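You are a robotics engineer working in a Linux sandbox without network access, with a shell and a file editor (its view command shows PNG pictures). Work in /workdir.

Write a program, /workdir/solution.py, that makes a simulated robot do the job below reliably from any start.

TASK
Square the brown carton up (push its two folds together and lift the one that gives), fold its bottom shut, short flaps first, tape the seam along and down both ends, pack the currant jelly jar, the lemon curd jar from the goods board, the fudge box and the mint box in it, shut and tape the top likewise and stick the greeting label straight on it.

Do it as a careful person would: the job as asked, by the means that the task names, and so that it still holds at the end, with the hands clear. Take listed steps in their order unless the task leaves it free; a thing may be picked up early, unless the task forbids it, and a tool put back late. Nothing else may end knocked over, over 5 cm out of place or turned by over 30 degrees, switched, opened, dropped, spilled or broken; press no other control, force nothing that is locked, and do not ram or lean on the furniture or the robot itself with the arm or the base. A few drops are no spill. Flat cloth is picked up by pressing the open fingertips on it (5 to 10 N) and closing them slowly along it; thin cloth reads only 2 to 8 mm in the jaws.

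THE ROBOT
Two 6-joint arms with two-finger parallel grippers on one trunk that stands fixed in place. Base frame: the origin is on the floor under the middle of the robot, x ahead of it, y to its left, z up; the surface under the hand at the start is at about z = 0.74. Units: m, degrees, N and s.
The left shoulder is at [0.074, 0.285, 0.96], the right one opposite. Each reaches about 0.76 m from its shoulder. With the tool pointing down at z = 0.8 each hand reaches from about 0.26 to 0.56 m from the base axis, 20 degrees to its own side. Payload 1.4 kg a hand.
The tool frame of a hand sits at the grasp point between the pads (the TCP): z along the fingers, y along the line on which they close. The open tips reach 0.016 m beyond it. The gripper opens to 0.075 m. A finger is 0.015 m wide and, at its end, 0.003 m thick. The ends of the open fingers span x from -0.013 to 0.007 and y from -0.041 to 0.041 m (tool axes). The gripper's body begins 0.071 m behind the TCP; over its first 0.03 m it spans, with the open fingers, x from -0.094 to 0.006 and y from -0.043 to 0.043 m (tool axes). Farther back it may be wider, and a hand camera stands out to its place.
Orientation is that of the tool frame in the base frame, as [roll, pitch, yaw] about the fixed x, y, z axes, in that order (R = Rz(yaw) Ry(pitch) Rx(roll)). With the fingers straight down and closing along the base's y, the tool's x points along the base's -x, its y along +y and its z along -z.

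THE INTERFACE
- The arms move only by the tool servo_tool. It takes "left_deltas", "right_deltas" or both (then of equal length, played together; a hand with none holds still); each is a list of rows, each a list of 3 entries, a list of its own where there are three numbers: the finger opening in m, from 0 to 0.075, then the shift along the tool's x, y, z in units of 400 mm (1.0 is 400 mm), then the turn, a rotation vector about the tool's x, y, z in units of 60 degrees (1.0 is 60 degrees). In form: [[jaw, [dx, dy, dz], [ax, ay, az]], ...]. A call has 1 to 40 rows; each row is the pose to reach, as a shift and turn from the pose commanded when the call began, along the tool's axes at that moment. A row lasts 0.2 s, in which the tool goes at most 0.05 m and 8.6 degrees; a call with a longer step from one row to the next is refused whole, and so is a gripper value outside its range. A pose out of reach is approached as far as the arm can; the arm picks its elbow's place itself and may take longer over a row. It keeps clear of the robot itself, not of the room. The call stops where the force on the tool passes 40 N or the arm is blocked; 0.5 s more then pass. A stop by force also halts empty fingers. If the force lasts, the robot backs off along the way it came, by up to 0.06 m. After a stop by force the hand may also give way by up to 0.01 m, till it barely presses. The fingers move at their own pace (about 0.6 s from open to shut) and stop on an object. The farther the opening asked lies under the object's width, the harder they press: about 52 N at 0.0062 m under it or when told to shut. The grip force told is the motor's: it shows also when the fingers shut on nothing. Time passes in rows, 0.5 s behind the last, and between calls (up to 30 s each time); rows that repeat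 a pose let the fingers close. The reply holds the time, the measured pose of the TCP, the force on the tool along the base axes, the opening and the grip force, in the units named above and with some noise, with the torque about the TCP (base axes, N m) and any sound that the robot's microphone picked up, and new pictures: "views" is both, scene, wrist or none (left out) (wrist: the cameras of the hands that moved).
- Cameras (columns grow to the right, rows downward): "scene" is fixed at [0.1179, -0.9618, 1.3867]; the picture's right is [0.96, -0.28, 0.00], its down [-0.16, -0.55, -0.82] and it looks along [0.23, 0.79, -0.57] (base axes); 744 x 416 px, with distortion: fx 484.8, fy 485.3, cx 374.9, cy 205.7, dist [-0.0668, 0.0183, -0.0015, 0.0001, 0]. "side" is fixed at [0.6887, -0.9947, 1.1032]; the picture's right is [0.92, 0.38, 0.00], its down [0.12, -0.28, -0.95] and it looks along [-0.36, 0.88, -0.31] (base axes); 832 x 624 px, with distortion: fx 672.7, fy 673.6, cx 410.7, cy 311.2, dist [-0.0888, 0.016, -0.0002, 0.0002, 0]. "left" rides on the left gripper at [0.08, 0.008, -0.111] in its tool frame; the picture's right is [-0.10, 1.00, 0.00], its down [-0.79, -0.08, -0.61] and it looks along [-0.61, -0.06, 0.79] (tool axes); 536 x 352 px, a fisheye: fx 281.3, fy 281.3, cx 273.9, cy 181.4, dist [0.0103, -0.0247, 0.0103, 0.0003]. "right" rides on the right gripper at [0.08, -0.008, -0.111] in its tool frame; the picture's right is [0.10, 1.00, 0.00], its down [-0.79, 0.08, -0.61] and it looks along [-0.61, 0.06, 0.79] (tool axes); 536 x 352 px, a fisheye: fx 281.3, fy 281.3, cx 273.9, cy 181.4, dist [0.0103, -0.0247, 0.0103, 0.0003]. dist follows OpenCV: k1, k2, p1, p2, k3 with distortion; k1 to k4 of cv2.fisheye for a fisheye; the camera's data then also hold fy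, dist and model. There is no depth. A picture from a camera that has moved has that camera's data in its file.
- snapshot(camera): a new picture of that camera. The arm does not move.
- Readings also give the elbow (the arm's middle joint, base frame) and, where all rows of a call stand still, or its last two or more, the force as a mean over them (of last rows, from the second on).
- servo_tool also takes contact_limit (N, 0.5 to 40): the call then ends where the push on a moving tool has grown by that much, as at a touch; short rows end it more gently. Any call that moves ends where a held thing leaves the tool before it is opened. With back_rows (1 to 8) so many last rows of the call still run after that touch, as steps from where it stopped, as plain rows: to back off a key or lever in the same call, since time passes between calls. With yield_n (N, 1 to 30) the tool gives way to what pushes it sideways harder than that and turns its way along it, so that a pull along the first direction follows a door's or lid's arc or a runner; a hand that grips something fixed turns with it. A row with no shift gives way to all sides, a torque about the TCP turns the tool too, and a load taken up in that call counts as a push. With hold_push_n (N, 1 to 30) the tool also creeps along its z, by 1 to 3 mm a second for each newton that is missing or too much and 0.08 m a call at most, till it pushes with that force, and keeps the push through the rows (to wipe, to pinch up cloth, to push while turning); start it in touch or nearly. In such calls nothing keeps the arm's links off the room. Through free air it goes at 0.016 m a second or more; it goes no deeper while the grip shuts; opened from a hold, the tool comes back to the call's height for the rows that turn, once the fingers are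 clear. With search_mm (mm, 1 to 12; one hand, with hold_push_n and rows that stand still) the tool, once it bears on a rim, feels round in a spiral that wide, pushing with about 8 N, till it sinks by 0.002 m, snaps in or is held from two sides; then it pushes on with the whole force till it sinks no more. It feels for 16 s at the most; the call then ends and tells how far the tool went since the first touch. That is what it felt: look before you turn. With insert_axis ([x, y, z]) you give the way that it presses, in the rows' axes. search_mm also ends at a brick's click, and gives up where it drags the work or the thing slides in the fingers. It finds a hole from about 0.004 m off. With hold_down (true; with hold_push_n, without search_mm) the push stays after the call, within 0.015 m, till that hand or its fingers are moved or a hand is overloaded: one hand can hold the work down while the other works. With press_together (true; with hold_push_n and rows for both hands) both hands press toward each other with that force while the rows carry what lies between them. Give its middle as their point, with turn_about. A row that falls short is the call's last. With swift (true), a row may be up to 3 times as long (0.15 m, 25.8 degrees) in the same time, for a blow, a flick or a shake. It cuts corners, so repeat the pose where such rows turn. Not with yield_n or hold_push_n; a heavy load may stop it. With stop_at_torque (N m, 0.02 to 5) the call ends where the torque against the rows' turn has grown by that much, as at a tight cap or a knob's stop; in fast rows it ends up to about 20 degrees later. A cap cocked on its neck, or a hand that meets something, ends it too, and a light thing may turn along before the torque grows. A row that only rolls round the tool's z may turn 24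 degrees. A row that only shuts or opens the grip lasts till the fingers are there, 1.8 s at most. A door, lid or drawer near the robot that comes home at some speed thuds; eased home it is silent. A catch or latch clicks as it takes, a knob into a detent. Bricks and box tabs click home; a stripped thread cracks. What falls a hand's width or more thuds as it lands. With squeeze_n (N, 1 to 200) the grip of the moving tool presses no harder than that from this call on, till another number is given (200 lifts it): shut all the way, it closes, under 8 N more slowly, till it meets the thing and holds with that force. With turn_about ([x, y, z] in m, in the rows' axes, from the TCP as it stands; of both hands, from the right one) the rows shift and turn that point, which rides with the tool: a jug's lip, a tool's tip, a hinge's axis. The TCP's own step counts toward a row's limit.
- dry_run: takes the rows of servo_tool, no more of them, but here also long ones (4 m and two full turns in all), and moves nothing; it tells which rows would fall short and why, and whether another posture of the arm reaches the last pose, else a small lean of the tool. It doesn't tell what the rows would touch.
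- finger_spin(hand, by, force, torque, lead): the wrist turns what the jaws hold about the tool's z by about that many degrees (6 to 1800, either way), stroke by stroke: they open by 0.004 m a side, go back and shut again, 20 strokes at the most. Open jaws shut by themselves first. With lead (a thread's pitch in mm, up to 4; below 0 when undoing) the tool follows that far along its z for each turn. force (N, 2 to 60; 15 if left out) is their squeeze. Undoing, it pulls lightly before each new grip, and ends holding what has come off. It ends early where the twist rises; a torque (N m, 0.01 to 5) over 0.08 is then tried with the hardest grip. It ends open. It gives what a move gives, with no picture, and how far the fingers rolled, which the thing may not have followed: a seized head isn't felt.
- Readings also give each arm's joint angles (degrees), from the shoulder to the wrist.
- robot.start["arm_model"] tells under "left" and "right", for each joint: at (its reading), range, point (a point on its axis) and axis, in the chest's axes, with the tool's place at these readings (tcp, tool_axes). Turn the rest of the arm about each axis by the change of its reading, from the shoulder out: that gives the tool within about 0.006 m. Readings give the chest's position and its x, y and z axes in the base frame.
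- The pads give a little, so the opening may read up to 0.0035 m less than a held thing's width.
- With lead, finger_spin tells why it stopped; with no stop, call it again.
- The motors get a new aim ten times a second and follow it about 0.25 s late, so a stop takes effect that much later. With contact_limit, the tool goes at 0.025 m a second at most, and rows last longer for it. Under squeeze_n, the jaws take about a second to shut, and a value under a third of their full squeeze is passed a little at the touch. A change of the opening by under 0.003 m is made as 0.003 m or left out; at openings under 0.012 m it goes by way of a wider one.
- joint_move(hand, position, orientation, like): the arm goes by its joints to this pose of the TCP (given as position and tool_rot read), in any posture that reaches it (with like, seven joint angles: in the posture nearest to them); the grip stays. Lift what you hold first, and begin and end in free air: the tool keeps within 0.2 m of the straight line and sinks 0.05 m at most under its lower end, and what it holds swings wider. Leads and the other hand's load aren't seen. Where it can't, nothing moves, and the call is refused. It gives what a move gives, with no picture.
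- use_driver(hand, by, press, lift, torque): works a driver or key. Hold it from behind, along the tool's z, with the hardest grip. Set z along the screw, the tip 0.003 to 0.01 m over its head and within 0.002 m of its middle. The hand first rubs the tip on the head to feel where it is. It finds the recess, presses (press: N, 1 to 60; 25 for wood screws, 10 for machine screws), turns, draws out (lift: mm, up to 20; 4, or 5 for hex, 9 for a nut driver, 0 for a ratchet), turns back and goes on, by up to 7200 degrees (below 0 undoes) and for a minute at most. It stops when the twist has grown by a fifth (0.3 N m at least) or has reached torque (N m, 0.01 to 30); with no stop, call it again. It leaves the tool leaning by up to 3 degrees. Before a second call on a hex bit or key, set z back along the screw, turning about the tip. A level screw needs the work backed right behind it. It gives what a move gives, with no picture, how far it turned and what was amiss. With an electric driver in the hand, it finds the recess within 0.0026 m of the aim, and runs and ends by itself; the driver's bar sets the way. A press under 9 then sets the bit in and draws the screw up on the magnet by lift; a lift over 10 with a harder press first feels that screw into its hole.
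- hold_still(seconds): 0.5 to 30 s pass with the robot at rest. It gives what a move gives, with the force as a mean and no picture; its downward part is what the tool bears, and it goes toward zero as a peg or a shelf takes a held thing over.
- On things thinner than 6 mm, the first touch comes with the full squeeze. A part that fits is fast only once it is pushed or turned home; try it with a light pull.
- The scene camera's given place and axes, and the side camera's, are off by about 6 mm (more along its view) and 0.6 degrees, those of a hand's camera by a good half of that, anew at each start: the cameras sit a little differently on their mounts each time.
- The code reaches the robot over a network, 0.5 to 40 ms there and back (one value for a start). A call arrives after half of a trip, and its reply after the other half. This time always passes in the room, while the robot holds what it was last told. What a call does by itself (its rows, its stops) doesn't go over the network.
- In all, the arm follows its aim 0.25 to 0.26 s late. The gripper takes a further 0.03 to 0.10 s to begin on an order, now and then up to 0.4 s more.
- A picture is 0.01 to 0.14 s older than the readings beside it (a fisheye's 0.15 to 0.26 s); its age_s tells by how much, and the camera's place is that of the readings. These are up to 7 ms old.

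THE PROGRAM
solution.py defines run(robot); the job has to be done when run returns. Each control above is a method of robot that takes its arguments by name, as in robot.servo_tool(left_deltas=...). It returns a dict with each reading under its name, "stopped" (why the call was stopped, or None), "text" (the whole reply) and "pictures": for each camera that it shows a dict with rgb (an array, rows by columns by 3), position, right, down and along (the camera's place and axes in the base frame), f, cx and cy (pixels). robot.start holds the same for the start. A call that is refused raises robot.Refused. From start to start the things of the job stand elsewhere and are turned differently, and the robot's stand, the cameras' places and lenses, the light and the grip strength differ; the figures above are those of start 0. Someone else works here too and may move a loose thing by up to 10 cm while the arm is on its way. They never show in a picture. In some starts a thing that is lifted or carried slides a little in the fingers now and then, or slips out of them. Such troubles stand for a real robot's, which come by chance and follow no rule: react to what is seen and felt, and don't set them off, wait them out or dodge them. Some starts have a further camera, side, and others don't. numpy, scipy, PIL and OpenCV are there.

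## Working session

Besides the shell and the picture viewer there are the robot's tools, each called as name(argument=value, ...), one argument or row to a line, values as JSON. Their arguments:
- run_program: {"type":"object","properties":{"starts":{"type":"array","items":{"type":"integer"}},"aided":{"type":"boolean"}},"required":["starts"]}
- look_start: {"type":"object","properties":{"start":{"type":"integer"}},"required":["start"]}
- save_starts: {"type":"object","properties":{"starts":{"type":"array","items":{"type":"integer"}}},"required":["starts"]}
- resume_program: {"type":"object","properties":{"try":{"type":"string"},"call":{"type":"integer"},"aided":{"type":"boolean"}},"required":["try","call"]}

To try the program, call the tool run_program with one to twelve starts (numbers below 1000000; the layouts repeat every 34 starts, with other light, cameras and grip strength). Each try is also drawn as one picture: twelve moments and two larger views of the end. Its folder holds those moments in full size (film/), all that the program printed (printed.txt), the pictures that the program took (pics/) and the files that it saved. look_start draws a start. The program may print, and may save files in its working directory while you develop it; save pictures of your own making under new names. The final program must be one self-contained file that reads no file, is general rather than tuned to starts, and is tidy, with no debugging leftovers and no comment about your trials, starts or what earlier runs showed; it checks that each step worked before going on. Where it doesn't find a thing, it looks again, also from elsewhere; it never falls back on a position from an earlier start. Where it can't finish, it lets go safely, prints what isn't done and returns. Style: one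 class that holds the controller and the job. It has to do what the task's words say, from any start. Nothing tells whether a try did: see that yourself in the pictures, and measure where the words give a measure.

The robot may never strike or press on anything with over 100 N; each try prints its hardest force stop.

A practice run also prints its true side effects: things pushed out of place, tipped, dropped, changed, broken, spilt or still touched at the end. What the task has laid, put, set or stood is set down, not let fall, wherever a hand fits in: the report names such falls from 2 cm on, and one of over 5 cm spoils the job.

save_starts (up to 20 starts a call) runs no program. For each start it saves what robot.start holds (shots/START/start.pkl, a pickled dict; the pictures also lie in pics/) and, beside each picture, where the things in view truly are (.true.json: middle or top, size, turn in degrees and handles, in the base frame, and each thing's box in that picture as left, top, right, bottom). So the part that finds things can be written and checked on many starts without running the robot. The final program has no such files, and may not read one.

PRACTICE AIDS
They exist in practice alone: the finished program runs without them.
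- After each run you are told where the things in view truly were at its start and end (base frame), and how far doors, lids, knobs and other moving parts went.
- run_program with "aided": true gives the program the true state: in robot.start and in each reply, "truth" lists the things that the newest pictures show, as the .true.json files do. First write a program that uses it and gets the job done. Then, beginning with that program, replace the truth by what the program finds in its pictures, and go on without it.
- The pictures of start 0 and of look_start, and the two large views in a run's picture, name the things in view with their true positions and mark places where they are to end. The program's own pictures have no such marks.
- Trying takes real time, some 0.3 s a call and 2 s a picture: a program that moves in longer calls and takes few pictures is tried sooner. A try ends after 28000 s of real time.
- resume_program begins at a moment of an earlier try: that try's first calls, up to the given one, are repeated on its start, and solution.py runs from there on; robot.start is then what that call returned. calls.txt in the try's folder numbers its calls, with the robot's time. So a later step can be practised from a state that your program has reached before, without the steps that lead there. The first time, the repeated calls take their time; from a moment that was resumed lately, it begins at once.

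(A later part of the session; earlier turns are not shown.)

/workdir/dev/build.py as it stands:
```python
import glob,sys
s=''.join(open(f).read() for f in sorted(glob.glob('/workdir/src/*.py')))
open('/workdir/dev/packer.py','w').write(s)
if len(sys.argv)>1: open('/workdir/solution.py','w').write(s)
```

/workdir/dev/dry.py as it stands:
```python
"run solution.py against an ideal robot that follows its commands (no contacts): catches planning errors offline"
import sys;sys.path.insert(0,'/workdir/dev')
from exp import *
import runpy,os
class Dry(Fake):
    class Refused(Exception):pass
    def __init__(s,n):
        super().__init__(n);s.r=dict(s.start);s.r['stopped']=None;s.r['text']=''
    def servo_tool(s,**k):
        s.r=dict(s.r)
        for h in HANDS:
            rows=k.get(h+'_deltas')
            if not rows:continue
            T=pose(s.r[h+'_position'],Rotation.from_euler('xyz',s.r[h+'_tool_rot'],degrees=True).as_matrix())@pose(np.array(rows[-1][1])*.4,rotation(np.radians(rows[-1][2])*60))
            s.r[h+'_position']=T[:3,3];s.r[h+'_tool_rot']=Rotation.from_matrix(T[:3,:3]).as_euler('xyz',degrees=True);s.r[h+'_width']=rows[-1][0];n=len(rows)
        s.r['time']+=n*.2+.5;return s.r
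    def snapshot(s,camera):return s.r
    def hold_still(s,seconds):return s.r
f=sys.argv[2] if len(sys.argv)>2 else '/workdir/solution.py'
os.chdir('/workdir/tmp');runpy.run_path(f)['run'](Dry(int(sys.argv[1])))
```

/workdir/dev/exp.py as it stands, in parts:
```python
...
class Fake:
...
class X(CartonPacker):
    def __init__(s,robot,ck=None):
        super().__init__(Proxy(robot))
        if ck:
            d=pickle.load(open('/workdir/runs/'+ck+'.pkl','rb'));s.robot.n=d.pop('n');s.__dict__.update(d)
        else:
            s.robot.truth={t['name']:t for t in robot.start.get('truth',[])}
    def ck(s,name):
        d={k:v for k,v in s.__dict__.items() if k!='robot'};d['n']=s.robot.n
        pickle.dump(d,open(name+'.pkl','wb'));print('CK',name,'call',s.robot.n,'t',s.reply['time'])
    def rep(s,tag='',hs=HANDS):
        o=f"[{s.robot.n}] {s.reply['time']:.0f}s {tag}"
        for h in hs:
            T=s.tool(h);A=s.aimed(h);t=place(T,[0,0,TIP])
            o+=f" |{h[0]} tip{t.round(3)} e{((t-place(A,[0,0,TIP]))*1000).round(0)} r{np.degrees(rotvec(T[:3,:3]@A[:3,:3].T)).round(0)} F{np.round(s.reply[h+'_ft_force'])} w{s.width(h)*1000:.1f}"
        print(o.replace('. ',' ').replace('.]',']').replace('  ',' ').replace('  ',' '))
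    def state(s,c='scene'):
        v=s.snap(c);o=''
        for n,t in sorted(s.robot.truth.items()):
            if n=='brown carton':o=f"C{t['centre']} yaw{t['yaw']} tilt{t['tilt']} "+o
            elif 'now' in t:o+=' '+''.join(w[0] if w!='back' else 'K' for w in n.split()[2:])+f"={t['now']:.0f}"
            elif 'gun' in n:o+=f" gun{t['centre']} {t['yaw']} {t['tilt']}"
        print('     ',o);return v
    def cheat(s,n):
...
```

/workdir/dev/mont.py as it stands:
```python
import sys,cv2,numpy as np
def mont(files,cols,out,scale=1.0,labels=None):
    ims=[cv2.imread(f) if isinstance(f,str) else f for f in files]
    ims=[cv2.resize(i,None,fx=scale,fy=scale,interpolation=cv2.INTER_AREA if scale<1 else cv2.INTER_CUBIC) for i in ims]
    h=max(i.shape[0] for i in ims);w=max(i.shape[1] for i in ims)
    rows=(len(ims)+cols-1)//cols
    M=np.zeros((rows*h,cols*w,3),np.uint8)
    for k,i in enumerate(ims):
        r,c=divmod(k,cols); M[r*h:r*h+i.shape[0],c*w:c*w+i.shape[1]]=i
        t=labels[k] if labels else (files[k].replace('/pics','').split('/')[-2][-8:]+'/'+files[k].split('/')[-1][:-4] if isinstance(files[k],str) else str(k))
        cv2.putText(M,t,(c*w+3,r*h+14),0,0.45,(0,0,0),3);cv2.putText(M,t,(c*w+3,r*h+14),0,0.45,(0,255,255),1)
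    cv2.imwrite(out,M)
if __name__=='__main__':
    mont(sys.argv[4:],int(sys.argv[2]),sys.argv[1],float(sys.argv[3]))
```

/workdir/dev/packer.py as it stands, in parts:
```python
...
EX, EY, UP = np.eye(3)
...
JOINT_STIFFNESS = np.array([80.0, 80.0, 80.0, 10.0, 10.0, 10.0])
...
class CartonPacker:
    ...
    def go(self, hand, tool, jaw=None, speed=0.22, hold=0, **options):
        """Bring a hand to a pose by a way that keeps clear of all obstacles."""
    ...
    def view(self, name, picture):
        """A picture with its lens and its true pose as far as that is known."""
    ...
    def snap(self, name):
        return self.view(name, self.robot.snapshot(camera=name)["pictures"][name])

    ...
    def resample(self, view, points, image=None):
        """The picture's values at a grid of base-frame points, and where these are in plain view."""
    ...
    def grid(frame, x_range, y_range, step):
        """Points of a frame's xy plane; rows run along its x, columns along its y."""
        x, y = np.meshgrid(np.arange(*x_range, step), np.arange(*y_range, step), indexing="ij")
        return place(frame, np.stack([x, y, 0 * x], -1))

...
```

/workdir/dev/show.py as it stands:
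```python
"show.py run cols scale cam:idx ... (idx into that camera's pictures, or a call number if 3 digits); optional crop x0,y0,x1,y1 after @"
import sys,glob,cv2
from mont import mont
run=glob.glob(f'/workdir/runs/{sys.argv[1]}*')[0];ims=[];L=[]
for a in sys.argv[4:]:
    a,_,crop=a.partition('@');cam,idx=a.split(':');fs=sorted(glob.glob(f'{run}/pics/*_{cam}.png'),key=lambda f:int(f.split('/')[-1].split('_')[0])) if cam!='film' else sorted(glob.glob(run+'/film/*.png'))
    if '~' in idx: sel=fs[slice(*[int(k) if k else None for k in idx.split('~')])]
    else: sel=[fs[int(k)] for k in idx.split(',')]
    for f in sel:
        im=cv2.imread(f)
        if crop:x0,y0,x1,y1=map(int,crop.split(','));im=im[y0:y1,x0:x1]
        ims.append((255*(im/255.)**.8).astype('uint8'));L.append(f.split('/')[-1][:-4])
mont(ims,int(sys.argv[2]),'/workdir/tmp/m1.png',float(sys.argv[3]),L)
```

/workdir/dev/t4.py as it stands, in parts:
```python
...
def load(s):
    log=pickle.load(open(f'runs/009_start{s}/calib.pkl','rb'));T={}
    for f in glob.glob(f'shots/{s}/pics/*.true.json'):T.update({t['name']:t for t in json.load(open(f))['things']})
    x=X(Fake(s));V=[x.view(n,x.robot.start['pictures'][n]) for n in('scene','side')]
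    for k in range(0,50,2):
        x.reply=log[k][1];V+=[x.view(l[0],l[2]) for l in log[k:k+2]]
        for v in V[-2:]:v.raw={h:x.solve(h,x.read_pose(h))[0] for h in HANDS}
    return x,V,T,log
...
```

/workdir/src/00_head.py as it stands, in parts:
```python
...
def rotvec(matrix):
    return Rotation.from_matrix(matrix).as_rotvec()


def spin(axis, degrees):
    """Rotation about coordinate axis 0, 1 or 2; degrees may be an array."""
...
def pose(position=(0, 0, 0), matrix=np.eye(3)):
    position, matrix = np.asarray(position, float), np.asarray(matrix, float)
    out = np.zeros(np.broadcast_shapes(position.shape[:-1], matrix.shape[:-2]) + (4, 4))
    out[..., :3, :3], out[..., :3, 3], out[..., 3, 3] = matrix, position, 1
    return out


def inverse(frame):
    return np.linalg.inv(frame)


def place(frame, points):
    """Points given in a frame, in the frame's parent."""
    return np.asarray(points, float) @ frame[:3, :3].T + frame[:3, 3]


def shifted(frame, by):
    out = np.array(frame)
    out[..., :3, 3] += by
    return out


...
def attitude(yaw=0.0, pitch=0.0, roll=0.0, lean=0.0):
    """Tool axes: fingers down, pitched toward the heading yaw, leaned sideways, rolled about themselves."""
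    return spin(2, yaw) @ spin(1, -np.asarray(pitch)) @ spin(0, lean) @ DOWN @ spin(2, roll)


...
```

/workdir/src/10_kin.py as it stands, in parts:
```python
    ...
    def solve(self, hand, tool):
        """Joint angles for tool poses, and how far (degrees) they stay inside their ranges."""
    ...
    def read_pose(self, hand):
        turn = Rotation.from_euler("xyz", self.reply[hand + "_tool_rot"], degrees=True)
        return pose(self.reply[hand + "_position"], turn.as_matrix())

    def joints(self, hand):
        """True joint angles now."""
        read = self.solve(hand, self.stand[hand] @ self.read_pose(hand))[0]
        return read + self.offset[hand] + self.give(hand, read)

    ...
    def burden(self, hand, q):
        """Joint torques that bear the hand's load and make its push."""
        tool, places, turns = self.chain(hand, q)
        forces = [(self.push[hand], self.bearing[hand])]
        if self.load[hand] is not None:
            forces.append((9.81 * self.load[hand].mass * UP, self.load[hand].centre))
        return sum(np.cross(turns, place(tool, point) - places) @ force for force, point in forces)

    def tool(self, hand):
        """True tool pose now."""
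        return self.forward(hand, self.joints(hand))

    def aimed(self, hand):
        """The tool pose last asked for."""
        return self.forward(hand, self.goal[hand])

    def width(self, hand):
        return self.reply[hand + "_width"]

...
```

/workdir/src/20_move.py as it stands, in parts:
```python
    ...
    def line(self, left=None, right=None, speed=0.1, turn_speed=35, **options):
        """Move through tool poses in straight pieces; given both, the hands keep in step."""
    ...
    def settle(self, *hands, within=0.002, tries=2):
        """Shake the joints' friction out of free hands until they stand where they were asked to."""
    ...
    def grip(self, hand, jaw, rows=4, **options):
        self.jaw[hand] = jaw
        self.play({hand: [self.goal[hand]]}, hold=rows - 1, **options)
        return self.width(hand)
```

```bash
cd /workdir && ls runs/017_start3/pics runs/016_start3/pics runs/018_start3/pics | tr '\n' ' '; grep -v "^$" runs/017_start3/printed.txt | head -30 | cut -c1-220; python3 - <<'E'
import json,glob
T={}
for f in glob.glob('/workdir/shots/3/pics/*.true.json'):T.update({t['name']:t for t in json.load(open(f))['things']})
for k,t in T.items():
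    if 'carton' in k: print(k,{a:b for a,b in t.items() if a not in('name','box')})
E
```

```text
runs/016_start3/pics: 000_left.json 000_left.png 000_right.json 000_right.png 000_scene.json 000_scene.png 000_side.json 000_side.png  runs/017_start3/pics: 000_left.json 000_left.png 000_right.json 000_right.png 000_scene.json 000_scene.png 000_side.json 000_side.png 006_side.json 006_side.png 007_right.json 007_right.png 009_side.json 009_side.png 012_side.json 012_side.png 014_side.json 014_side.png 016_side.json 016_side.png 017_right.json 017_right.png 020_side.json 020_side.png  runs/018_start3/pics: 000_left.json 000_left.png 000_right.json 000_right.png 000_scene.json 000_scene.png 000_side.json 000_side.png 010_side.json 010_side.png 013_side.json 013_side.png 015_side.json 015_side.png 017_side.json 017_side.png 019_side.json 019_side.png 022_side.json 022_side.png 023_left.json 023_left.png 024_right.json 024_right.png 026_side.json 026_side.png 028_side.json 028_side.png 030_side.json 030_side.png best right x [-0. -1. -0.] z [ 0.71  0.   -0.71] -0.0021 [ 34.  37. 168. -63. 113. -64.]
best left x [-0.97 -0.2  -0.13] z [ 0.19 -0.33 -0.92] 0.015 [37. 57. 76. 27. 81. 49.]
[3] 10s down |l tip[ 0.423 -0.065 0.75 ] e[ 1 -1 13] r[-0 -0 0] F[-4 3 7] w0.0 |r tip[ 0.335 -0.24 0.742] e[-0 1 -0] r[0 0 0] F[-1 -1 5] w0.0
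   [4] stopped in row 5 (right hand): the force on the tool passed its limit at 40 N (the readings are from after the stop); the commanded pose is now the measured one ['stops so far: 1, the hardest at 40 N', 'stopped in
[4] 11s in |l tip[ 0.424 -0.066 0.752] e[ 2 -2 15] r[-0 -0 0] F[1 0 1] w0.0 |r tip[ 0.343 -0.24 0.745] e[ 0 -0 0] r[ 0 -0 -0] F[ 1 -1 -4] w0.0
      C[0.471, -0.156, 0.742] yaw-85.0 tilt0  Kbf=-0 Kw=178 fbf=0 ftf=0 lbf=0 ltf=0 lw=2 rbf=-0
CK in call 6 t 11.4
   [7] None ['stops so far: 1, the hardest at 40 N']
[7] 13s 0.008 |l tip[ 0.424 -0.066 0.752] e[ 2 -2 15] r[-0 -0 0] F[ 0 -1 1] w0.0 |r tip[ 0.352 -0.243 0.745] e[-6 -4 -3] r[-1 1 0] F[-0 0 -1] w0.0
      C[0.473, -0.155, 0.742] yaw-84.0 tilt0  Kbf=-0 Kw=178 fbf=0 ftf=0 lbf=0 ltf=0 lw=2 rbf=-0 rw=2
   [9] None ['stops so far: 1, the hardest at 40 N']
[9] 14s 0.014 |l tip[ 0.424 -0.066 0.752] e[ 2 -2 15] r[-0 -0 0] F[ 0 -0 1] w0.0 |r tip[ 0.353 -0.243 0.747] e[-8 -4 -7] r[-1 2 0] F[-2 0 -4] w0.0
      C[0.474, -0.155, 0.742] yaw-84.0 tilt0  Kbf=-1 Kw=177 fbf=0 ftf=0 lbf=0 ltf=0 lw=3 rbf=-0 rw=3
   [11] None ['stops so far: 1, the hardest at 40 N']
[11] 15s 0.025 |l tip[ 0.425 -0.067 0.752] e[ 2 -3 15] r[-1 -1 0] F[-0 0 0] w0.0 |r tip[ 0.354 -0.243 0.757] e[-10 -5 -8] r[-1 2 -0] F[-0 0 -4] w0.0
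      C[0.475, -0.155, 0.742] yaw-84.0 tilt0  Kbf=-2 Kw=175 fbf=-0 ftf=0 lbf=0 ltf=0 lw=5 rbf=-0 rw=5
   [13] None ['stops so far: 1, the hardest at 40 N']
[13] 17s 0.04 |l tip[ 0.425 -0.067 0.752] e[ 3 -3 15] r[-1 -1 0] F[ 0 -0 2] w0.0 |r tip[ 0.358 -0.244 0.771] e[-11 -6 -9] r[-1 3 -0] F[-2 -1 -4] w0.0
      C[0.478, -0.155, 0.748] yaw-82.0 tilt4  Kbf=-3 Kw=174 fbf=-0 ftf=0 lbf=0 ltf=0 lw=6 rbf=-0 rw=6
CK up call 15 t 16.7
   [16] None ['stops so far: 1, the hardest at 40 N']
   [17] None ['stops so far: 1, the hardest at 40 N']
[17] 19s press |l tip[ 0.426 -0.067 0.752] e[ 3 -3 15] r[-1 -1 0] F[-0 1 1] w0.0 |r tip[ 0.358 -0.243 0.742] e[-7 -5 8] r[-2 -1 -1] F[-14 2 17] w0.0
      C[0.479, -0.154, 0.742] yaw-83.0 tilt0  Kbf=-1 Kw=178 fbf=-0 ftf=0 lbf=0 ltf=0 lw=2 rbf=-0 rw=2
brown carton {'centre': [0.469, -0.156, 0.742], 'size': [0.21, 0.101, 0.004], 'yaw': -86.0, 'tilt': 0, 'foot_top_z': [0.74, 0.743]}
brown carton inside {'top': [0.425, -0.159, 0.818], 'size': [0.198, 0.138], 'yaw': -86.0}
brown carton left bottom flap {'centre': [0.382, -0.132, 0.748], 'handles': [[0.354, -0.158, 0.749]], 'moves': 'turns', 'axis': [0.07, -1.0, 0.03], 'pivot': [0.42, -0.129, 0.748], 'now': 0.0, 'shut_open': [90.0, 0.0]}
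brown carton front bottom flap {'centre': [0.38, -0.162, 0.742], 'handles': [[0.348, -0.13, 0.742]], 'moves': 'turns', 'axis': [-0.07, 1.0, 0.0], 'pivot': [0.419, -0.159, 0.742], 'now': 0.0, 'shut_open': [90.0, 0.0]}
brown carton left wall {'centre': [0.467, -0.126, 0.748], 'moves': 'turns', 'axis': [-1.0, -0.07, 0.0], 'pivot': [0.472, -0.201, 0.749], 'now': 2.0, 'shut_open': [90.0, 0.0]}
brown carton back bottom flap {'centre': [0.391, -0.312, 0.751], 'handles': [[0.363, -0.348, 0.751]], 'moves': 'turns', 'axis': [0.07, -1.0, 0.0], 'pivot': [0.429, -0.309, 0.751], 'now': 0.0, 'shut_open': [90.0, 0.0]}
brown carton right bottom flap {'centre': [0.397, -0.341, 0.744], 'handles': [[0.365, -0.32, 0.743]], 'moves': 'turns', 'axis': [-0.07, 1.0, -0.03], 'pivot': [0.435, -0.339, 0.744], 'now': -0.0, 'shut_open': [90.0, 0.0]}
brown carton left top flap {'centre': [0.552, -0.12, 0.748], 'handles': [[0.581, -0.118, 0.748]], 'moves': 'turns', 'axis': [-0.07, 1.0, -0.03], 'pivot': [0.514, -0.123, 0.748], 'now': 0.0, 'shut_open': [90.0, 0.0]}
brown carton back wall {'centre': [0.479, -0.305, 0.751], 'moves': 'turns', 'axis': [-1.0, -0.07, 0.0], 'pivot': [0.487, -0.41, 0.749], 'now': 178.0, 'shut_open': [90.0, 0.0]}
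brown carton front top flap {'centre': [0.558, -0.15, 0.742], 'handles': [[0.587, -0.148, 0.742]], 'moves': 'turns', 'axis': [0.07, -1.0, 0.0], 'pivot': [0.52, -0.152, 0.742], 'now': 0.0, 'shut_open': [90.0, 0.0]}
```

```bash
cd /workdir/dev && python3 show.py 017 2 1.5 right:1,2 side:4@250,230,600,460 && cp ../tmp/m1.png ../tmp/m2.png && python3 show.py 018 2 1.5 left:1 right:1
```

```text
(no output)
```

View /workdir/tmp/m2.png

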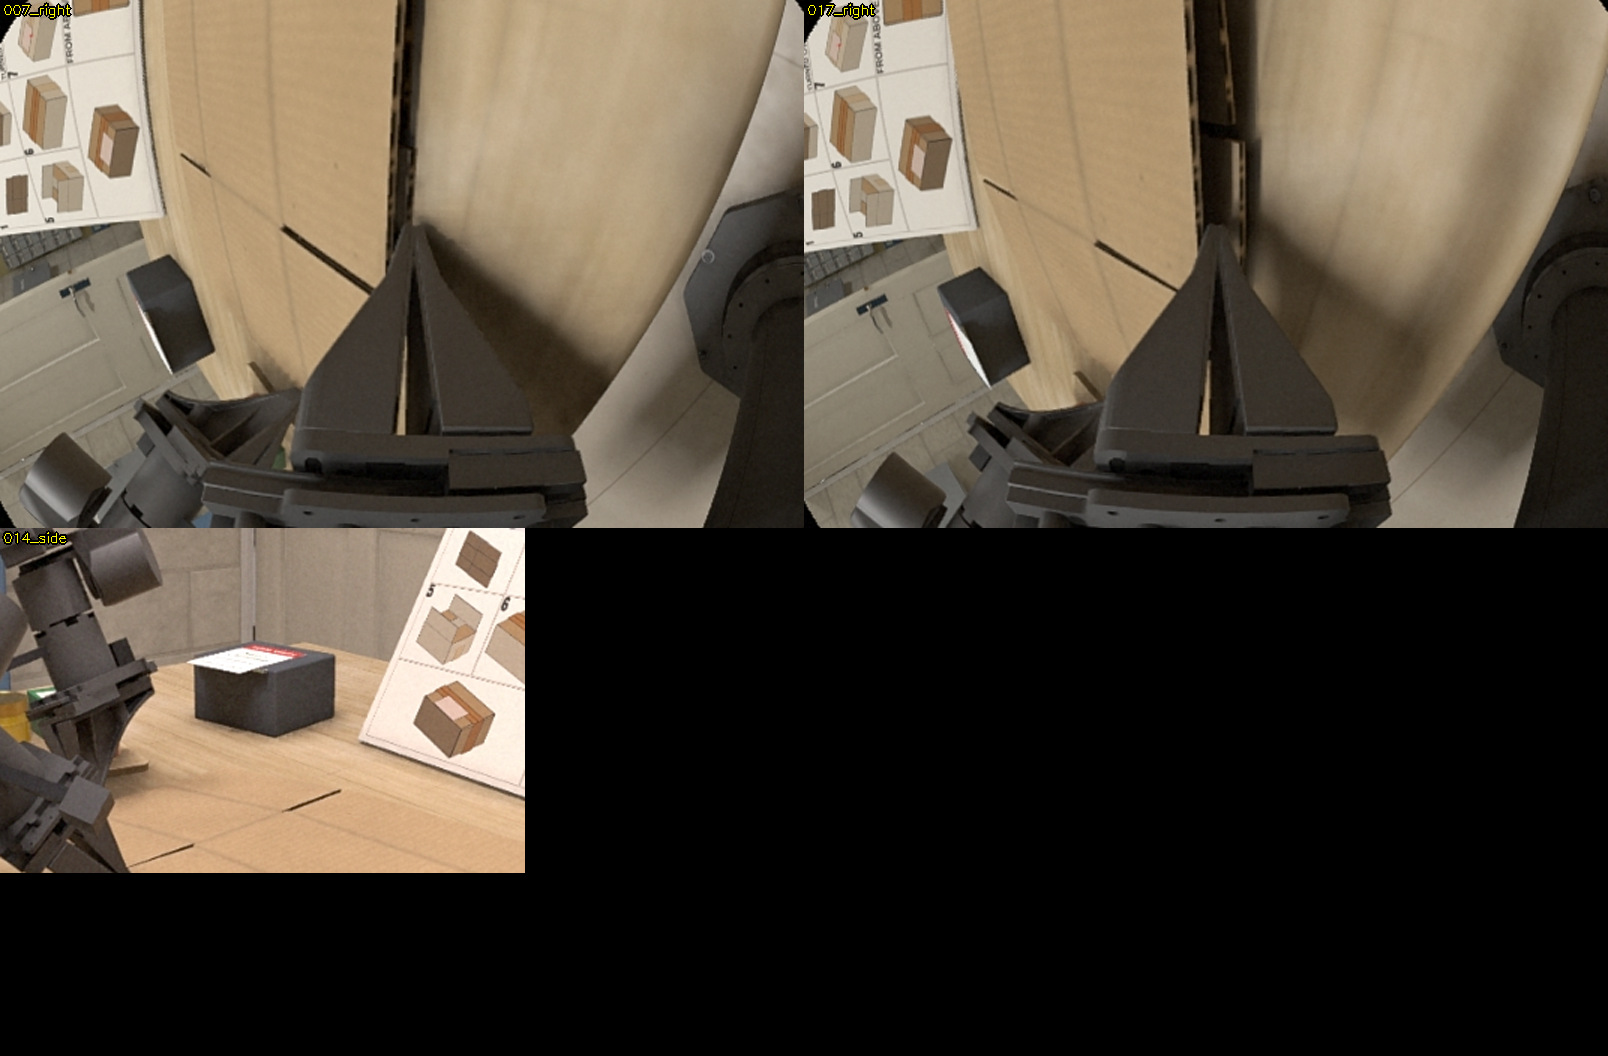

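View /workdir/tmp/m1.png

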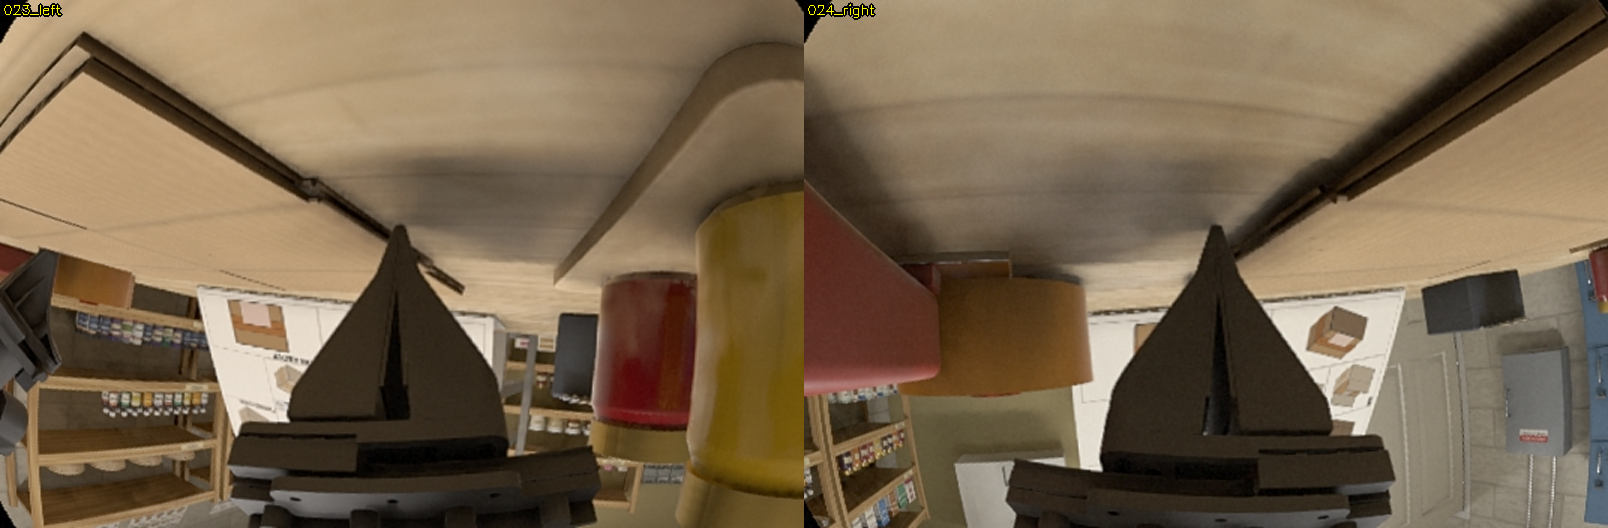

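```bash
cd /workdir/dev && cat tab2.py | head -40; python3 tab2.py | head -50; ls -t ../tmp | head -5
```

```text
import sys;sys.path.insert(0,'/workdir/dev')
from exp import *
import json,glob
from mont import mont
ims=[]
for s in range(34):
    T={}
    for f in glob.glob(f'shots/{s}/pics/*.true.json'):T.update({t['name']:t for t in json.load(open(f))['things']})
    x=X(Fake(s));P=x.grid(pose([0,0,.745],spin(2,180)),(-.9,-.1),(-.4,.8),.0045)
    v=x.view('scene',x.robot.start['pictures']['scene']);im,ok=x.resample(v,P);im=(im*(.4+.6*ok[...,None])).astype(np.uint8)[...,::-1].copy()
    for y in(.3,-.3):
        for r in(.49,.62):cv2.circle(im,(int((.4-y)/.0045),int((.9-.06)/.0045)),int(r/.0045),(255,0,0) if y>0 else(0,0,255))
    ims.append(im)
mont(ims,7,'tmp/m1.png',1)
m1.png
m2.png
touch.pkl
up.pkl
in.pkl
```

```bash
cd /workdir && python3 dev/tab2.py
```

```text
(no output)
```

View /workdir/tmp/m1.png

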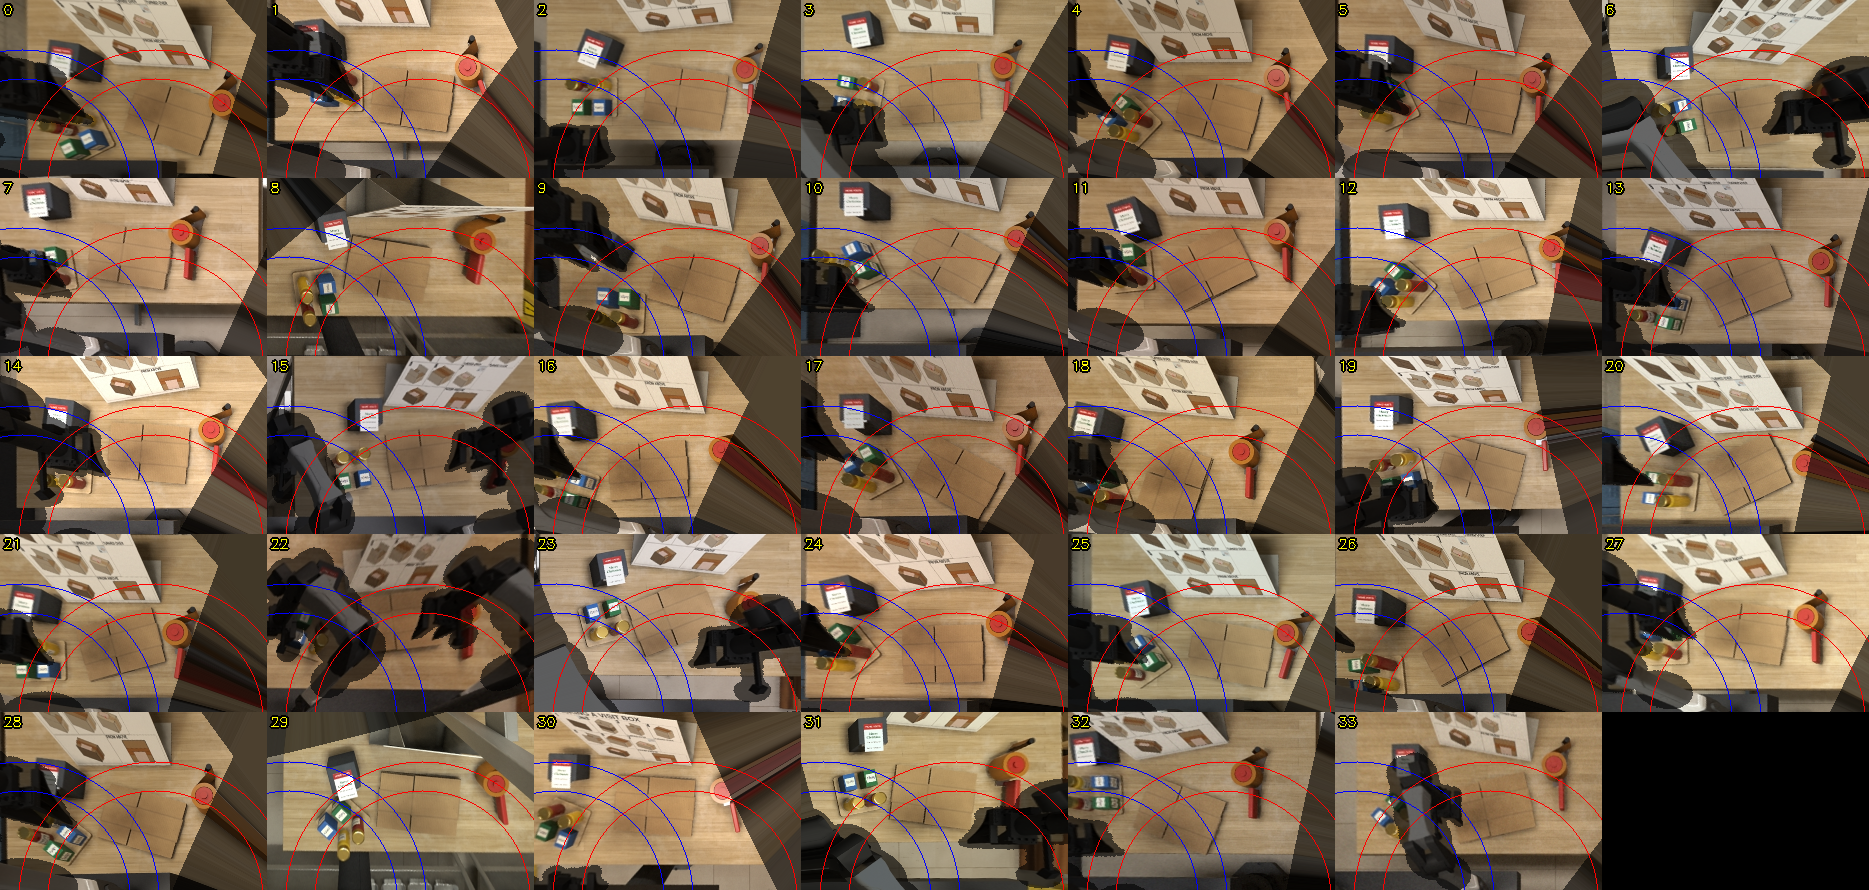

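```bash
cd /workdir
python3 - <<'E'
import json,glob
for s in range(34):
    T={}
    for f in glob.glob(f'/workdir/shots/{s}/pics/*.true.json'):T.update({t['name']:t for t in json.load(open(f))['things']})
    for k,t in T.items():
        if 'gun' in k or 'tape' in k: print(s,k,{a:b for a,b in t.items() if a not in('name','box')})
E
```

```text
(no output)
```

```bash
cd /workdir && grep -rl "tape gun" runs/*/ 2>/dev/null | head; grep -rh "tape gun" runs/*/printed.txt | head -5 | cut -c1-600; grep -h " gun\[" runs/*/printed.txt | head -3; python3 - <<'E'
import sys;sys.path.insert(0,'/workdir/dev')
from exp import *
b=X(Fake(3));b.cheat(3);print(b.hub)
v=b.view('scene',b.robot.start['pictures']['scene']);v2=b.view('side',b.robot.start['pictures']['side'])
P=b.grid(pose(np.r_[b.hub[:2],.785],spin(2,180)),(-.16,.24),(-.12,.14),.0006)
ims=[b.resample(k,P)[0][...,::-1] for k in(v,)]
cv2.imwrite('/workdir/tmp/m1.png',np.hstack(ims))
E
```

```text
runs/011_start3/pre.pkl
runs/018_start3/touch.pkl
      C[0.389, -0.08, 0.742] yaw-75.0 tilt0  lw=2 gun[0.405, -0.418, 0.772] -8.0 9 rw=2 ltf=0 lbf=0 rtf=-0 Kw=178 ftf=0 rbf=-0
      C[0.389, -0.08, 0.742] yaw-75.0 tilt0  lw=2 rw=2 gun[0.405, -0.418, 0.772] -8.0 9 ltf=0 Kw=178 rtf=-0 lbf=0 rbf=-0 ftf=0
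      C[0.389, -0.079, 0.742] yaw-75.0 tilt0  lw=2 rw=2 gun[0.404, -0.421, 0.771] -7.0 7 Kw=178 ltf=0 rtf=-0 lbf=0 rbf=-0 ftf=0
[ 0.5817 -0.5169  0.795 ]
```

View /workdir/tmp/m1.png

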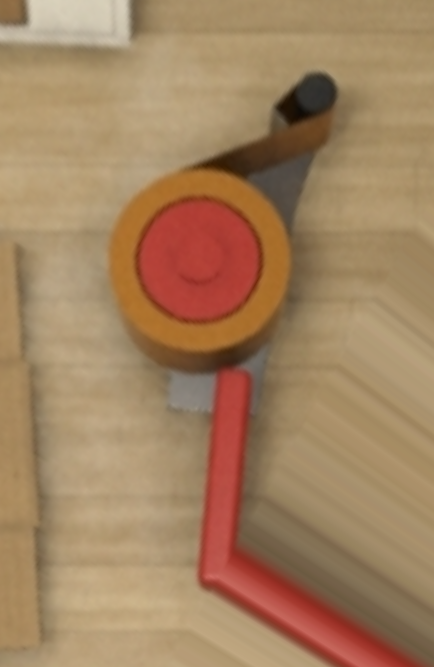

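```bash
cd /workdir && cat > solution.py <<'E'
import sys;sys.path.insert(0,'/workdir/dev')
from exp import *
def run(robot):
    b=X(robot);b.cheat(3)
    G=pose(np.r_[b.hub[:2],.772],spin(2,-3))
    A=attitude(0,35)
    T=G@pose([-.085,-.02,0],A)
    b.go('right',shifted(T,[-.03,0,.1]),.06,hold=2);b.snap('right');print([t for n,t in b.robot.truth.items() if 'gun' in n or 'tape' in n])
    b.snap('side');print([t for n,t in b.robot.truth.items() if 'gun' in n or 'tape' in n])
    b.ck('above')
    b.line(right=T,hold=1);b.settle('right');b.rep('at',['right']);b.snap('right')
    b.grip('right',0);b.rep('grip',['right']);b.ck('grip')
    b.line(right=shifted(T,[0,0,.08]),hold=3);b.rep('up',['right']);b.state('right');b.state('side');b.snap('scene')
    print(b.robot.hold_still(seconds=3)['text']);b.state('right')
E
python3 dev/dry.py 3
```

```text
[]
[]
CK above call 3 t 3.5
[5] 7s at |r tip[ 0.504 -0.533 0.76 ] e[-0 0 -0] r[ 0 0 -0] F[-0 -0 -0] w60.0
[7] 9s grip |r tip[ 0.504 -0.533 0.76 ] e[-0 0 -0] r[ 0 0 -0] F[-0 -0 -0] w0.0
CK grip call 7 t 8.600000000000001
[8] 11s up |r tip[ 0.506 -0.533 0.845] e[ 2 -0 6] r[-0 -0 -0] F[-0 -0 -0] w0.0
      
      

      
```

run_program(
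  starts=[3],
  aided=true,
)

```text
start 3: the program ran to its end; ended at 13 s after 12 calls; force stops 0; side effects: visit gun is still touched; picture: runs/019_start3/film.png
truly, at the start (base frame, m): brown carton middle [0.469, -0.156, 0.742], turned -86.0 degrees; currant jelly jar middle [0.5, 0.061, 0.784], turned 170.0 degrees; brown carton inside top [0.425, -0.159, 0.818], turned -86.0 degrees; lemon curd jar middle [0.411, 0.077, 0.784], turned 170.0 degrees; fudge box middle [0.516, 0.155, 0.769], turned 170.0 degrees; mint box middle [0.427, 0.17, 0.769], turned 170.0 degrees; greeting label middle [0.71, 0.081, 0.815], turned -79.0 degrees; brown carton left bottom flap middle [0.382, -0.132, 0.748], turned to 0.0 degrees (shut 90.0, open 0.0); brown carton front bottom flap middle [0.38, -0.162, 0.742], turned to 0.0 degrees (shut 90.0, open 0.0); brown carton left wall middle [0.467, -0.126, 0.748], turned to 2.0 degrees (shut 90.0, open 0.0); brown carton back bottom flap middle [0.391, -0.312, 0.751], turned to 0.0 degrees (shut 90.0, open 0.0); brown carton right bottom flap middle [0.397, -0.341, 0.744], turned to -0.0 degrees (shut 90.0, open 0.0); brown carton left top flap middle [0.552, -0.12, 0.748], turned to 0.0 degrees (shut 90.0, open 0.0); goods board middle [0.463, 0.115, 0.744], turned 170.0 degrees; brown carton back wall middle [0.479, -0.305, 0.751], turned to 178.0 degrees (shut 90.0, open 0.0); brown carton front top flap middle [0.558, -0.15, 0.742], turned to 0.0 degrees (shut 90.0, open 0.0)
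truly, at the end (base frame, m): brown carton middle [0.469, -0.156, 0.742], turned -86.0 degrees; currant jelly jar middle [0.5, 0.061, 0.784], turned 170.0 degrees; brown carton inside top [0.425, -0.159, 0.818], turned -86.0 degrees; lemon curd jar middle [0.411, 0.077, 0.784], turned 170.0 degrees; fudge box middle [0.516, 0.155, 0.769], turned 170.0 degrees; mint box middle [0.427, 0.17, 0.769], turned 170.0 degrees; greeting label middle [0.71, 0.081, 0.815], turned -79.0 degrees; red tape gun middle [0.526, -0.509, 0.817], turned -4.0 degrees; brown carton right wall middle [0.482, -0.336, 0.744], turned to 2.0 degrees (shut 90.0, open 0.0); brown carton right bottom flap middle [0.397, -0.341, 0.744], turned to -0.0 degrees (shut 90.0, open 0.0); brown carton right top flap middle [0.566, -0.33, 0.744], turned to -0.0 degrees (shut 90.0, open 0.0); brown carton back wall middle [0.479, -0.305, 0.751], turned to 178.0 degrees (shut 90.0, open 0.0); brown carton back bottom flap middle [0.391, -0.312, 0.751], turned to 0.0 degrees (shut 90.0, open 0.0); brown carton back top flap middle [0.568, -0.299, 0.751], turned to 0.0 degrees (shut 90.0, open 0.0); brown carton front bottom flap middle [0.38, -0.162, 0.742], turned to 0.0 degrees (shut 90.0, open 0.0); brown carton front top flap middle [0.558, -0.15, 0.742], turned to 0.0 degrees (shut 90.0, open 0.0)
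truly, parts that move: brown carton left bottom flap turns from 90 (shut) to 0 (open) degrees: 0 at the start, 0 to 0 on the way, 0 at the end; brown carton front bottom flap turns from 90 (shut) to 0 (open) degrees: 0 at the start, 0 to 0 on the way, 0 at the end; brown carton left wall turns from 90 (shut) to 0 (open) degrees: 2 at the start, 2 to 2 on the way, 2 at the end; brown carton back bottom flap turns from 90 (shut) to 0 (open) degrees: 0 at the start, 0 to 0 on the way, 0 at the end; brown carton right bottom flap turns from 90 (shut) to 0 (open) degrees: -0 at the start, -0 to -0 on the way, -0 at the end; brown carton left top flap turns from 90 (shut) to 0 (open) degrees: 0 at the start, 0 to 0 on the way, 0 at the end; brown carton back wall turns from 90 (shut) to 0 (open) degrees: 178 at the start, 178 to 178 on the way, 178 at the end; brown carton front top flap turns from 90 (shut) to 0 (open) degrees: 0 at the start, 0 to 0 on the way, 0 at the end
[{'name': 'red tape gun', 'centre': [0.548, -0.52, 0.769], 'size': [0.307, 0.125, 0.058], 'yaw': -5.0, 'tilt': 0, 'foot_top_z': [0.74, 0.798], 'handles': [[0.453, -0.529, 0.769]]}]
[{'name': 'red tape gun', 'centre': [0.548, -0.52, 0.769], 'size': [0.307, 0.125, 0.058], 'yaw': -5.0, 'tilt': 0, 'foot_top_z': [0.74, 0.798], 'handles': [[0.453, -0.529, 0.769]]}]
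CK above call 3 t 3.6
[4] 6s at |r tip[ 0.504 -0.534 0.761] e[-1 -1 1] r[-0 0 0] F[-4 2 1] w60.0
[6] 8s grip |r tip[ 0.505 -0.535 0.762] e[ 0 -2 2] r[-0 -0 -0] F[-2 1 2] w21.8
CK grip call 6 t 7.7
[7] 10s up |r tip[ 0.483 -0.525 0.815] e[-21 8 -25] r[ 2 5 -1] F[ 2 -2 -5] w21.8
      C[0.469, -0.156, 0.742] yaw-86.0 tilt0  Kbf=0 Ktf=0 Kw=178 fbf=0 ftf=0 rbf=-0 rtf=-0 rw=2 gun[0.526, -0.509, 0.817] -4.0 6
      C[0.469, -0.156, 0.742] yaw-86.0 tilt0  Kbf=0 Ktf=0 Kw=178 fbf=0 ftf=0 rbf=-0 rtf=-0 rw=2 gun[0.526, -0.509, 0.817] -4.0 6
time: 13.3
left_position: [0.2669, 0.4611, 0.976]
left_tool_rot: [179.4, 0.0, -179.6]
left_ft_force: [0.2, -0.2, 0.2]
left_mean force: [-0.06, 0.0, -0.05]
left_torque: [0.01, 0.05, 0.03]
left_width: 0.075
left_grasp_force: 0.0
left_joint angles: [-32.4, 5.4, 0.0, 99.9, 74.4, 90.5, -32.0]
left_elbow: [0.098, 0.324, 1.2232]
right_position: [0.4793, -0.5273, 0.8323]
right_tool_rot: [174.5, 30.6, 167.1]
right_ft_force: [1.5, -2.1, -5.0]
right_mean force: [1.99, -1.58, -5.18]
right_torque: [-0.01, 0.28, 0.0]
right_width: 0.0218
right_grasp_force: 51.2
right_joint angles: [-32.1, 36.3, 0.0, 93.4, 22.8, 75.1, -17.1]
right_elbow: [0.209, -0.3941, 1.1732]
chest position: [0.0001, -0.0001, 0.9599]
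chest axes: [[1.0, 0.0, -0.0001], [0.0, 1.0, 0.0001], [0.0001, -0.0001, 1.0]]
      C[0.469, -0.156, 0.742] yaw-86.0 tilt0  Kbf=0 Ktf=0 Kw=178 fbf=0 ftf=0 rbf=-0 rtf=-0 rw=2 gun[0.526, -0.509, 0.817] -4.0 6
```

```bash
cd /workdir
cat >> dev/exp.py <<'E'
    def gunframe(s):
        t=s.robot.truth['red tape gun'];return pose(t['centre'],spin(2,t['yaw']))@pose([.0333,.006,0])
    def takegun(s,G,mass=.4):
        s.inhand=inverse(s.tool('right'))@G
        balls=np.array([(0,0,0,.06),(.06,-.035,0,.03),(.11,-.059,.013,.015),(.11,-.059,-.013,.015),(-.12,-.023,0,.02),(-.15,-.023,0,.02),(-.175,-.023,0,.02)])
        balls[:,:3]=place(s.inhand,balls[:,:3]);s.load['right']=SimpleNamespace(mass=mass,centre=place(s.inhand,[-.01,-.015,0]),balls=balls);s.obstacles.pop('gun',0)
    def roller(s,p,n,m,phi):
        "tool pose with roller centre at p"
        n,m=np.array(n,float),np.array(m,float);c,k=np.cos(np.radians(phi)),np.sin(np.radians(phi))
        return pose(p,np.stack([c*n+k*m,k*n-c*m,np.cross(m,n)],1))@pose([-.11,.059,0])@inverse(s.inhand)
    def torques(s,h):
        q=s.solve(h,s.stand[h]@s.sent[h])[0]-s.solve(h,s.stand[h]@s.read_pose(h))[0];return q*JOINT_STIFFNESS
    def rr(s,tag=''):
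        f=lambda T:place(T@s.inhand,[.11,-.059,0]);p=f(s.tool('right'))
        print(f"[{s.robot.n}] {s.reply['time']:.0f}s",tag,'roller',p.round(3),'e',((p-f(s.aimed('right')))*1e3).round(),'r',np.degrees(rotvec(s.tool('right')[:3,:3]@s.aimed('right')[:3,:3].T)).round(),'F',np.round(s.reply['right_ft_force']),'w',s.width('right'))
E
cat > solution.py <<'E'
import sys;sys.path.insert(0,'/workdir/dev')
from exp import *
def run(robot):
    b=X(robot,'019_start3/grip');b.takegun(b.gunframe())
    T=b.aimed('right');b.line(right=shifted(T,[0,0,.1]),hold=1);b.settle('right',within=0,tries=1);b.rr('up');print(b.torques('right'),b.burden('right',b.joints('right')))
    n,m=-UP,-EX;P=lambda x,z,phi=-30:b.roller([x,-.25,z],n,m,phi)
    print(np.degrees(b.solve('right',np.array([P(.57,.8),P(.4,.76),P(.4,.76,50)]))[0]).round())
    b.go('right',P(.56,.80));b.settle('right',within=0,tries=1);b.rr('over');print(b.torques('right'),b.burden('right',b.joints('right')))
    b.state('side');b.snap('right');b.ck('over')
    b.line(right=P(.56,.765),speed=.04,push={'right':-6*UP},hold=2);b.rr('down');b.state('side');b.ck('down')
    for x in(.53,.49,.44):
        b.line(right=P(x,.765),speed=.04,hold=1);b.rr(x);b.state('side')
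    b.snap('right');b.snap('scene');b.ck('rolled')
E
cat >> dev/dry.py <<'E'
E
python3 - <<'E'
import re
s=open('/workdir/dev/dry.py').read()
s=s.replace("f=sys.argv[2] if len(sys.argv)>2 else '/workdir/solution.py'","f='/workdir/solution.py'\nD=Dry(int(sys.argv[1]))\nif len(sys.argv)>2:D.r=D.start=dict(pickle.load(open('/workdir/runs/'+sys.argv[2]+'.pkl','rb'))['reply'],pictures=D.r['pictures'])").replace("(Dry(int(sys.argv[1])))","(D)")
open('/workdir/dev/dry.py','w').write(s)
s=open('/workdir/dev/exp.py').read()
s=s.replace("s.robot.n=d.pop('n');s.__dict__.update(d)","s.robot.n=d.pop('n');s.robot.truth=d.pop('truth',{});s.__dict__.update(d)").replace("d['n']=s.robot.n\n","d['n']=s.robot.n;d['truth']=s.robot.truth\n")
open('/workdir/dev/exp.py','w').write(s)
E
sed -i "s/b.takegun(b.gunframe())/b.takegun(pose([.548,-.52,.769],spin(2,-5))@pose([.0333,.006,0]))/" solution.py; python3 dev/dry.py 3 019_start3/grip
```

```text
[8] 12s up roller [ 0.703 -0.589  0.915] e [17. -6. 49.] r [-2. -6.  1.] F [-2.  1.  2.] w 0.0
[ 0.3189  0.6324  0.0765 -0.0936 -0.0006  0.0162] [ 0.0143 -2.1583 -1.6258 -0.6769 -0.2417  0.0215]
[[-17.  37.  83.  55.  30.  60.]
 [-27.  14. 127.  52.  31.  39.]
 [-12.  93.  14. 132.  45.  78.]]
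[10] 17s over roller [ 0.573 -0.239  0.831] e [13. 11. 31.] r [ 3. -4.  0.] F [-2.  1.  2.] w 0.0
[ 0.2633  0.5954  0.0762 -0.1003 -0.009   0.0149] [-0.0078 -1.6569 -1.1083 -0.1464 -0.7328 -0.0523]
      C[0.469, -0.156, 0.742] yaw-86.0 tilt0  Kbf=0 Ktf=0 Kw=178 fbf=0 ftf=0 rbf=-0 rtf=-0 rw=2 gun[0.548, -0.519, 0.769] -4.0 0
CK over call 12 t 16.9
[13] 19s down roller [ 0.559 -0.26   0.753] e [ -1. -10. -12.] r [-2. -0.  0.] F [-2.  1.  2.] w 0.0
      C[0.469, -0.156, 0.742] yaw-86.0 tilt0  Kbf=0 Ktf=0 Kw=178 fbf=0 ftf=0 rbf=-0 rtf=-0 rw=2 gun[0.548, -0.519, 0.769] -4.0 0
CK down call 14 t 18.799999999999997
[15] 20s 0.53 roller [ 0.532 -0.262  0.761] e [  2. -12.  -4.] r [-3. -1.  0.] F [-2.  1.  2.] w 0.0
      C[0.469, -0.156, 0.742] yaw-86.0 tilt0  Kbf=0 Ktf=0 Kw=178 fbf=0 ftf=0 rbf=-0 rtf=-0 rw=2 gun[0.548, -0.519, 0.769] -4.0 0
[17] 22s 0.49 roller [ 0.491 -0.261  0.762] e [  1. -11.  -3.] r [-2. -1.  0.] F [-2.  1.  2.] w 0.0
      C[0.469, -0.156, 0.742] yaw-86.0 tilt0  Kbf=0 Ktf=0 Kw=178 fbf=0 ftf=0 rbf=-0 rtf=-0 rw=2 gun[0.548, -0.519, 0.769] -4.0 0
[19] 24s 0.44 roller [ 0.44  -0.261  0.761] e [ -0. -11.  -4.] r [-3. -1.  1.] F [-2.  1.  2.] w 0.0
      C[0.469, -0.156, 0.742] yaw-86.0 tilt0  Kbf=0 Ktf=0 Kw=178 fbf=0 ftf=0 rbf=-0 rtf=-0 rw=2 gun[0.548, -0.519, 0.769] -4.0 0
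CK rolled call 22 t 24.099999999999998
```

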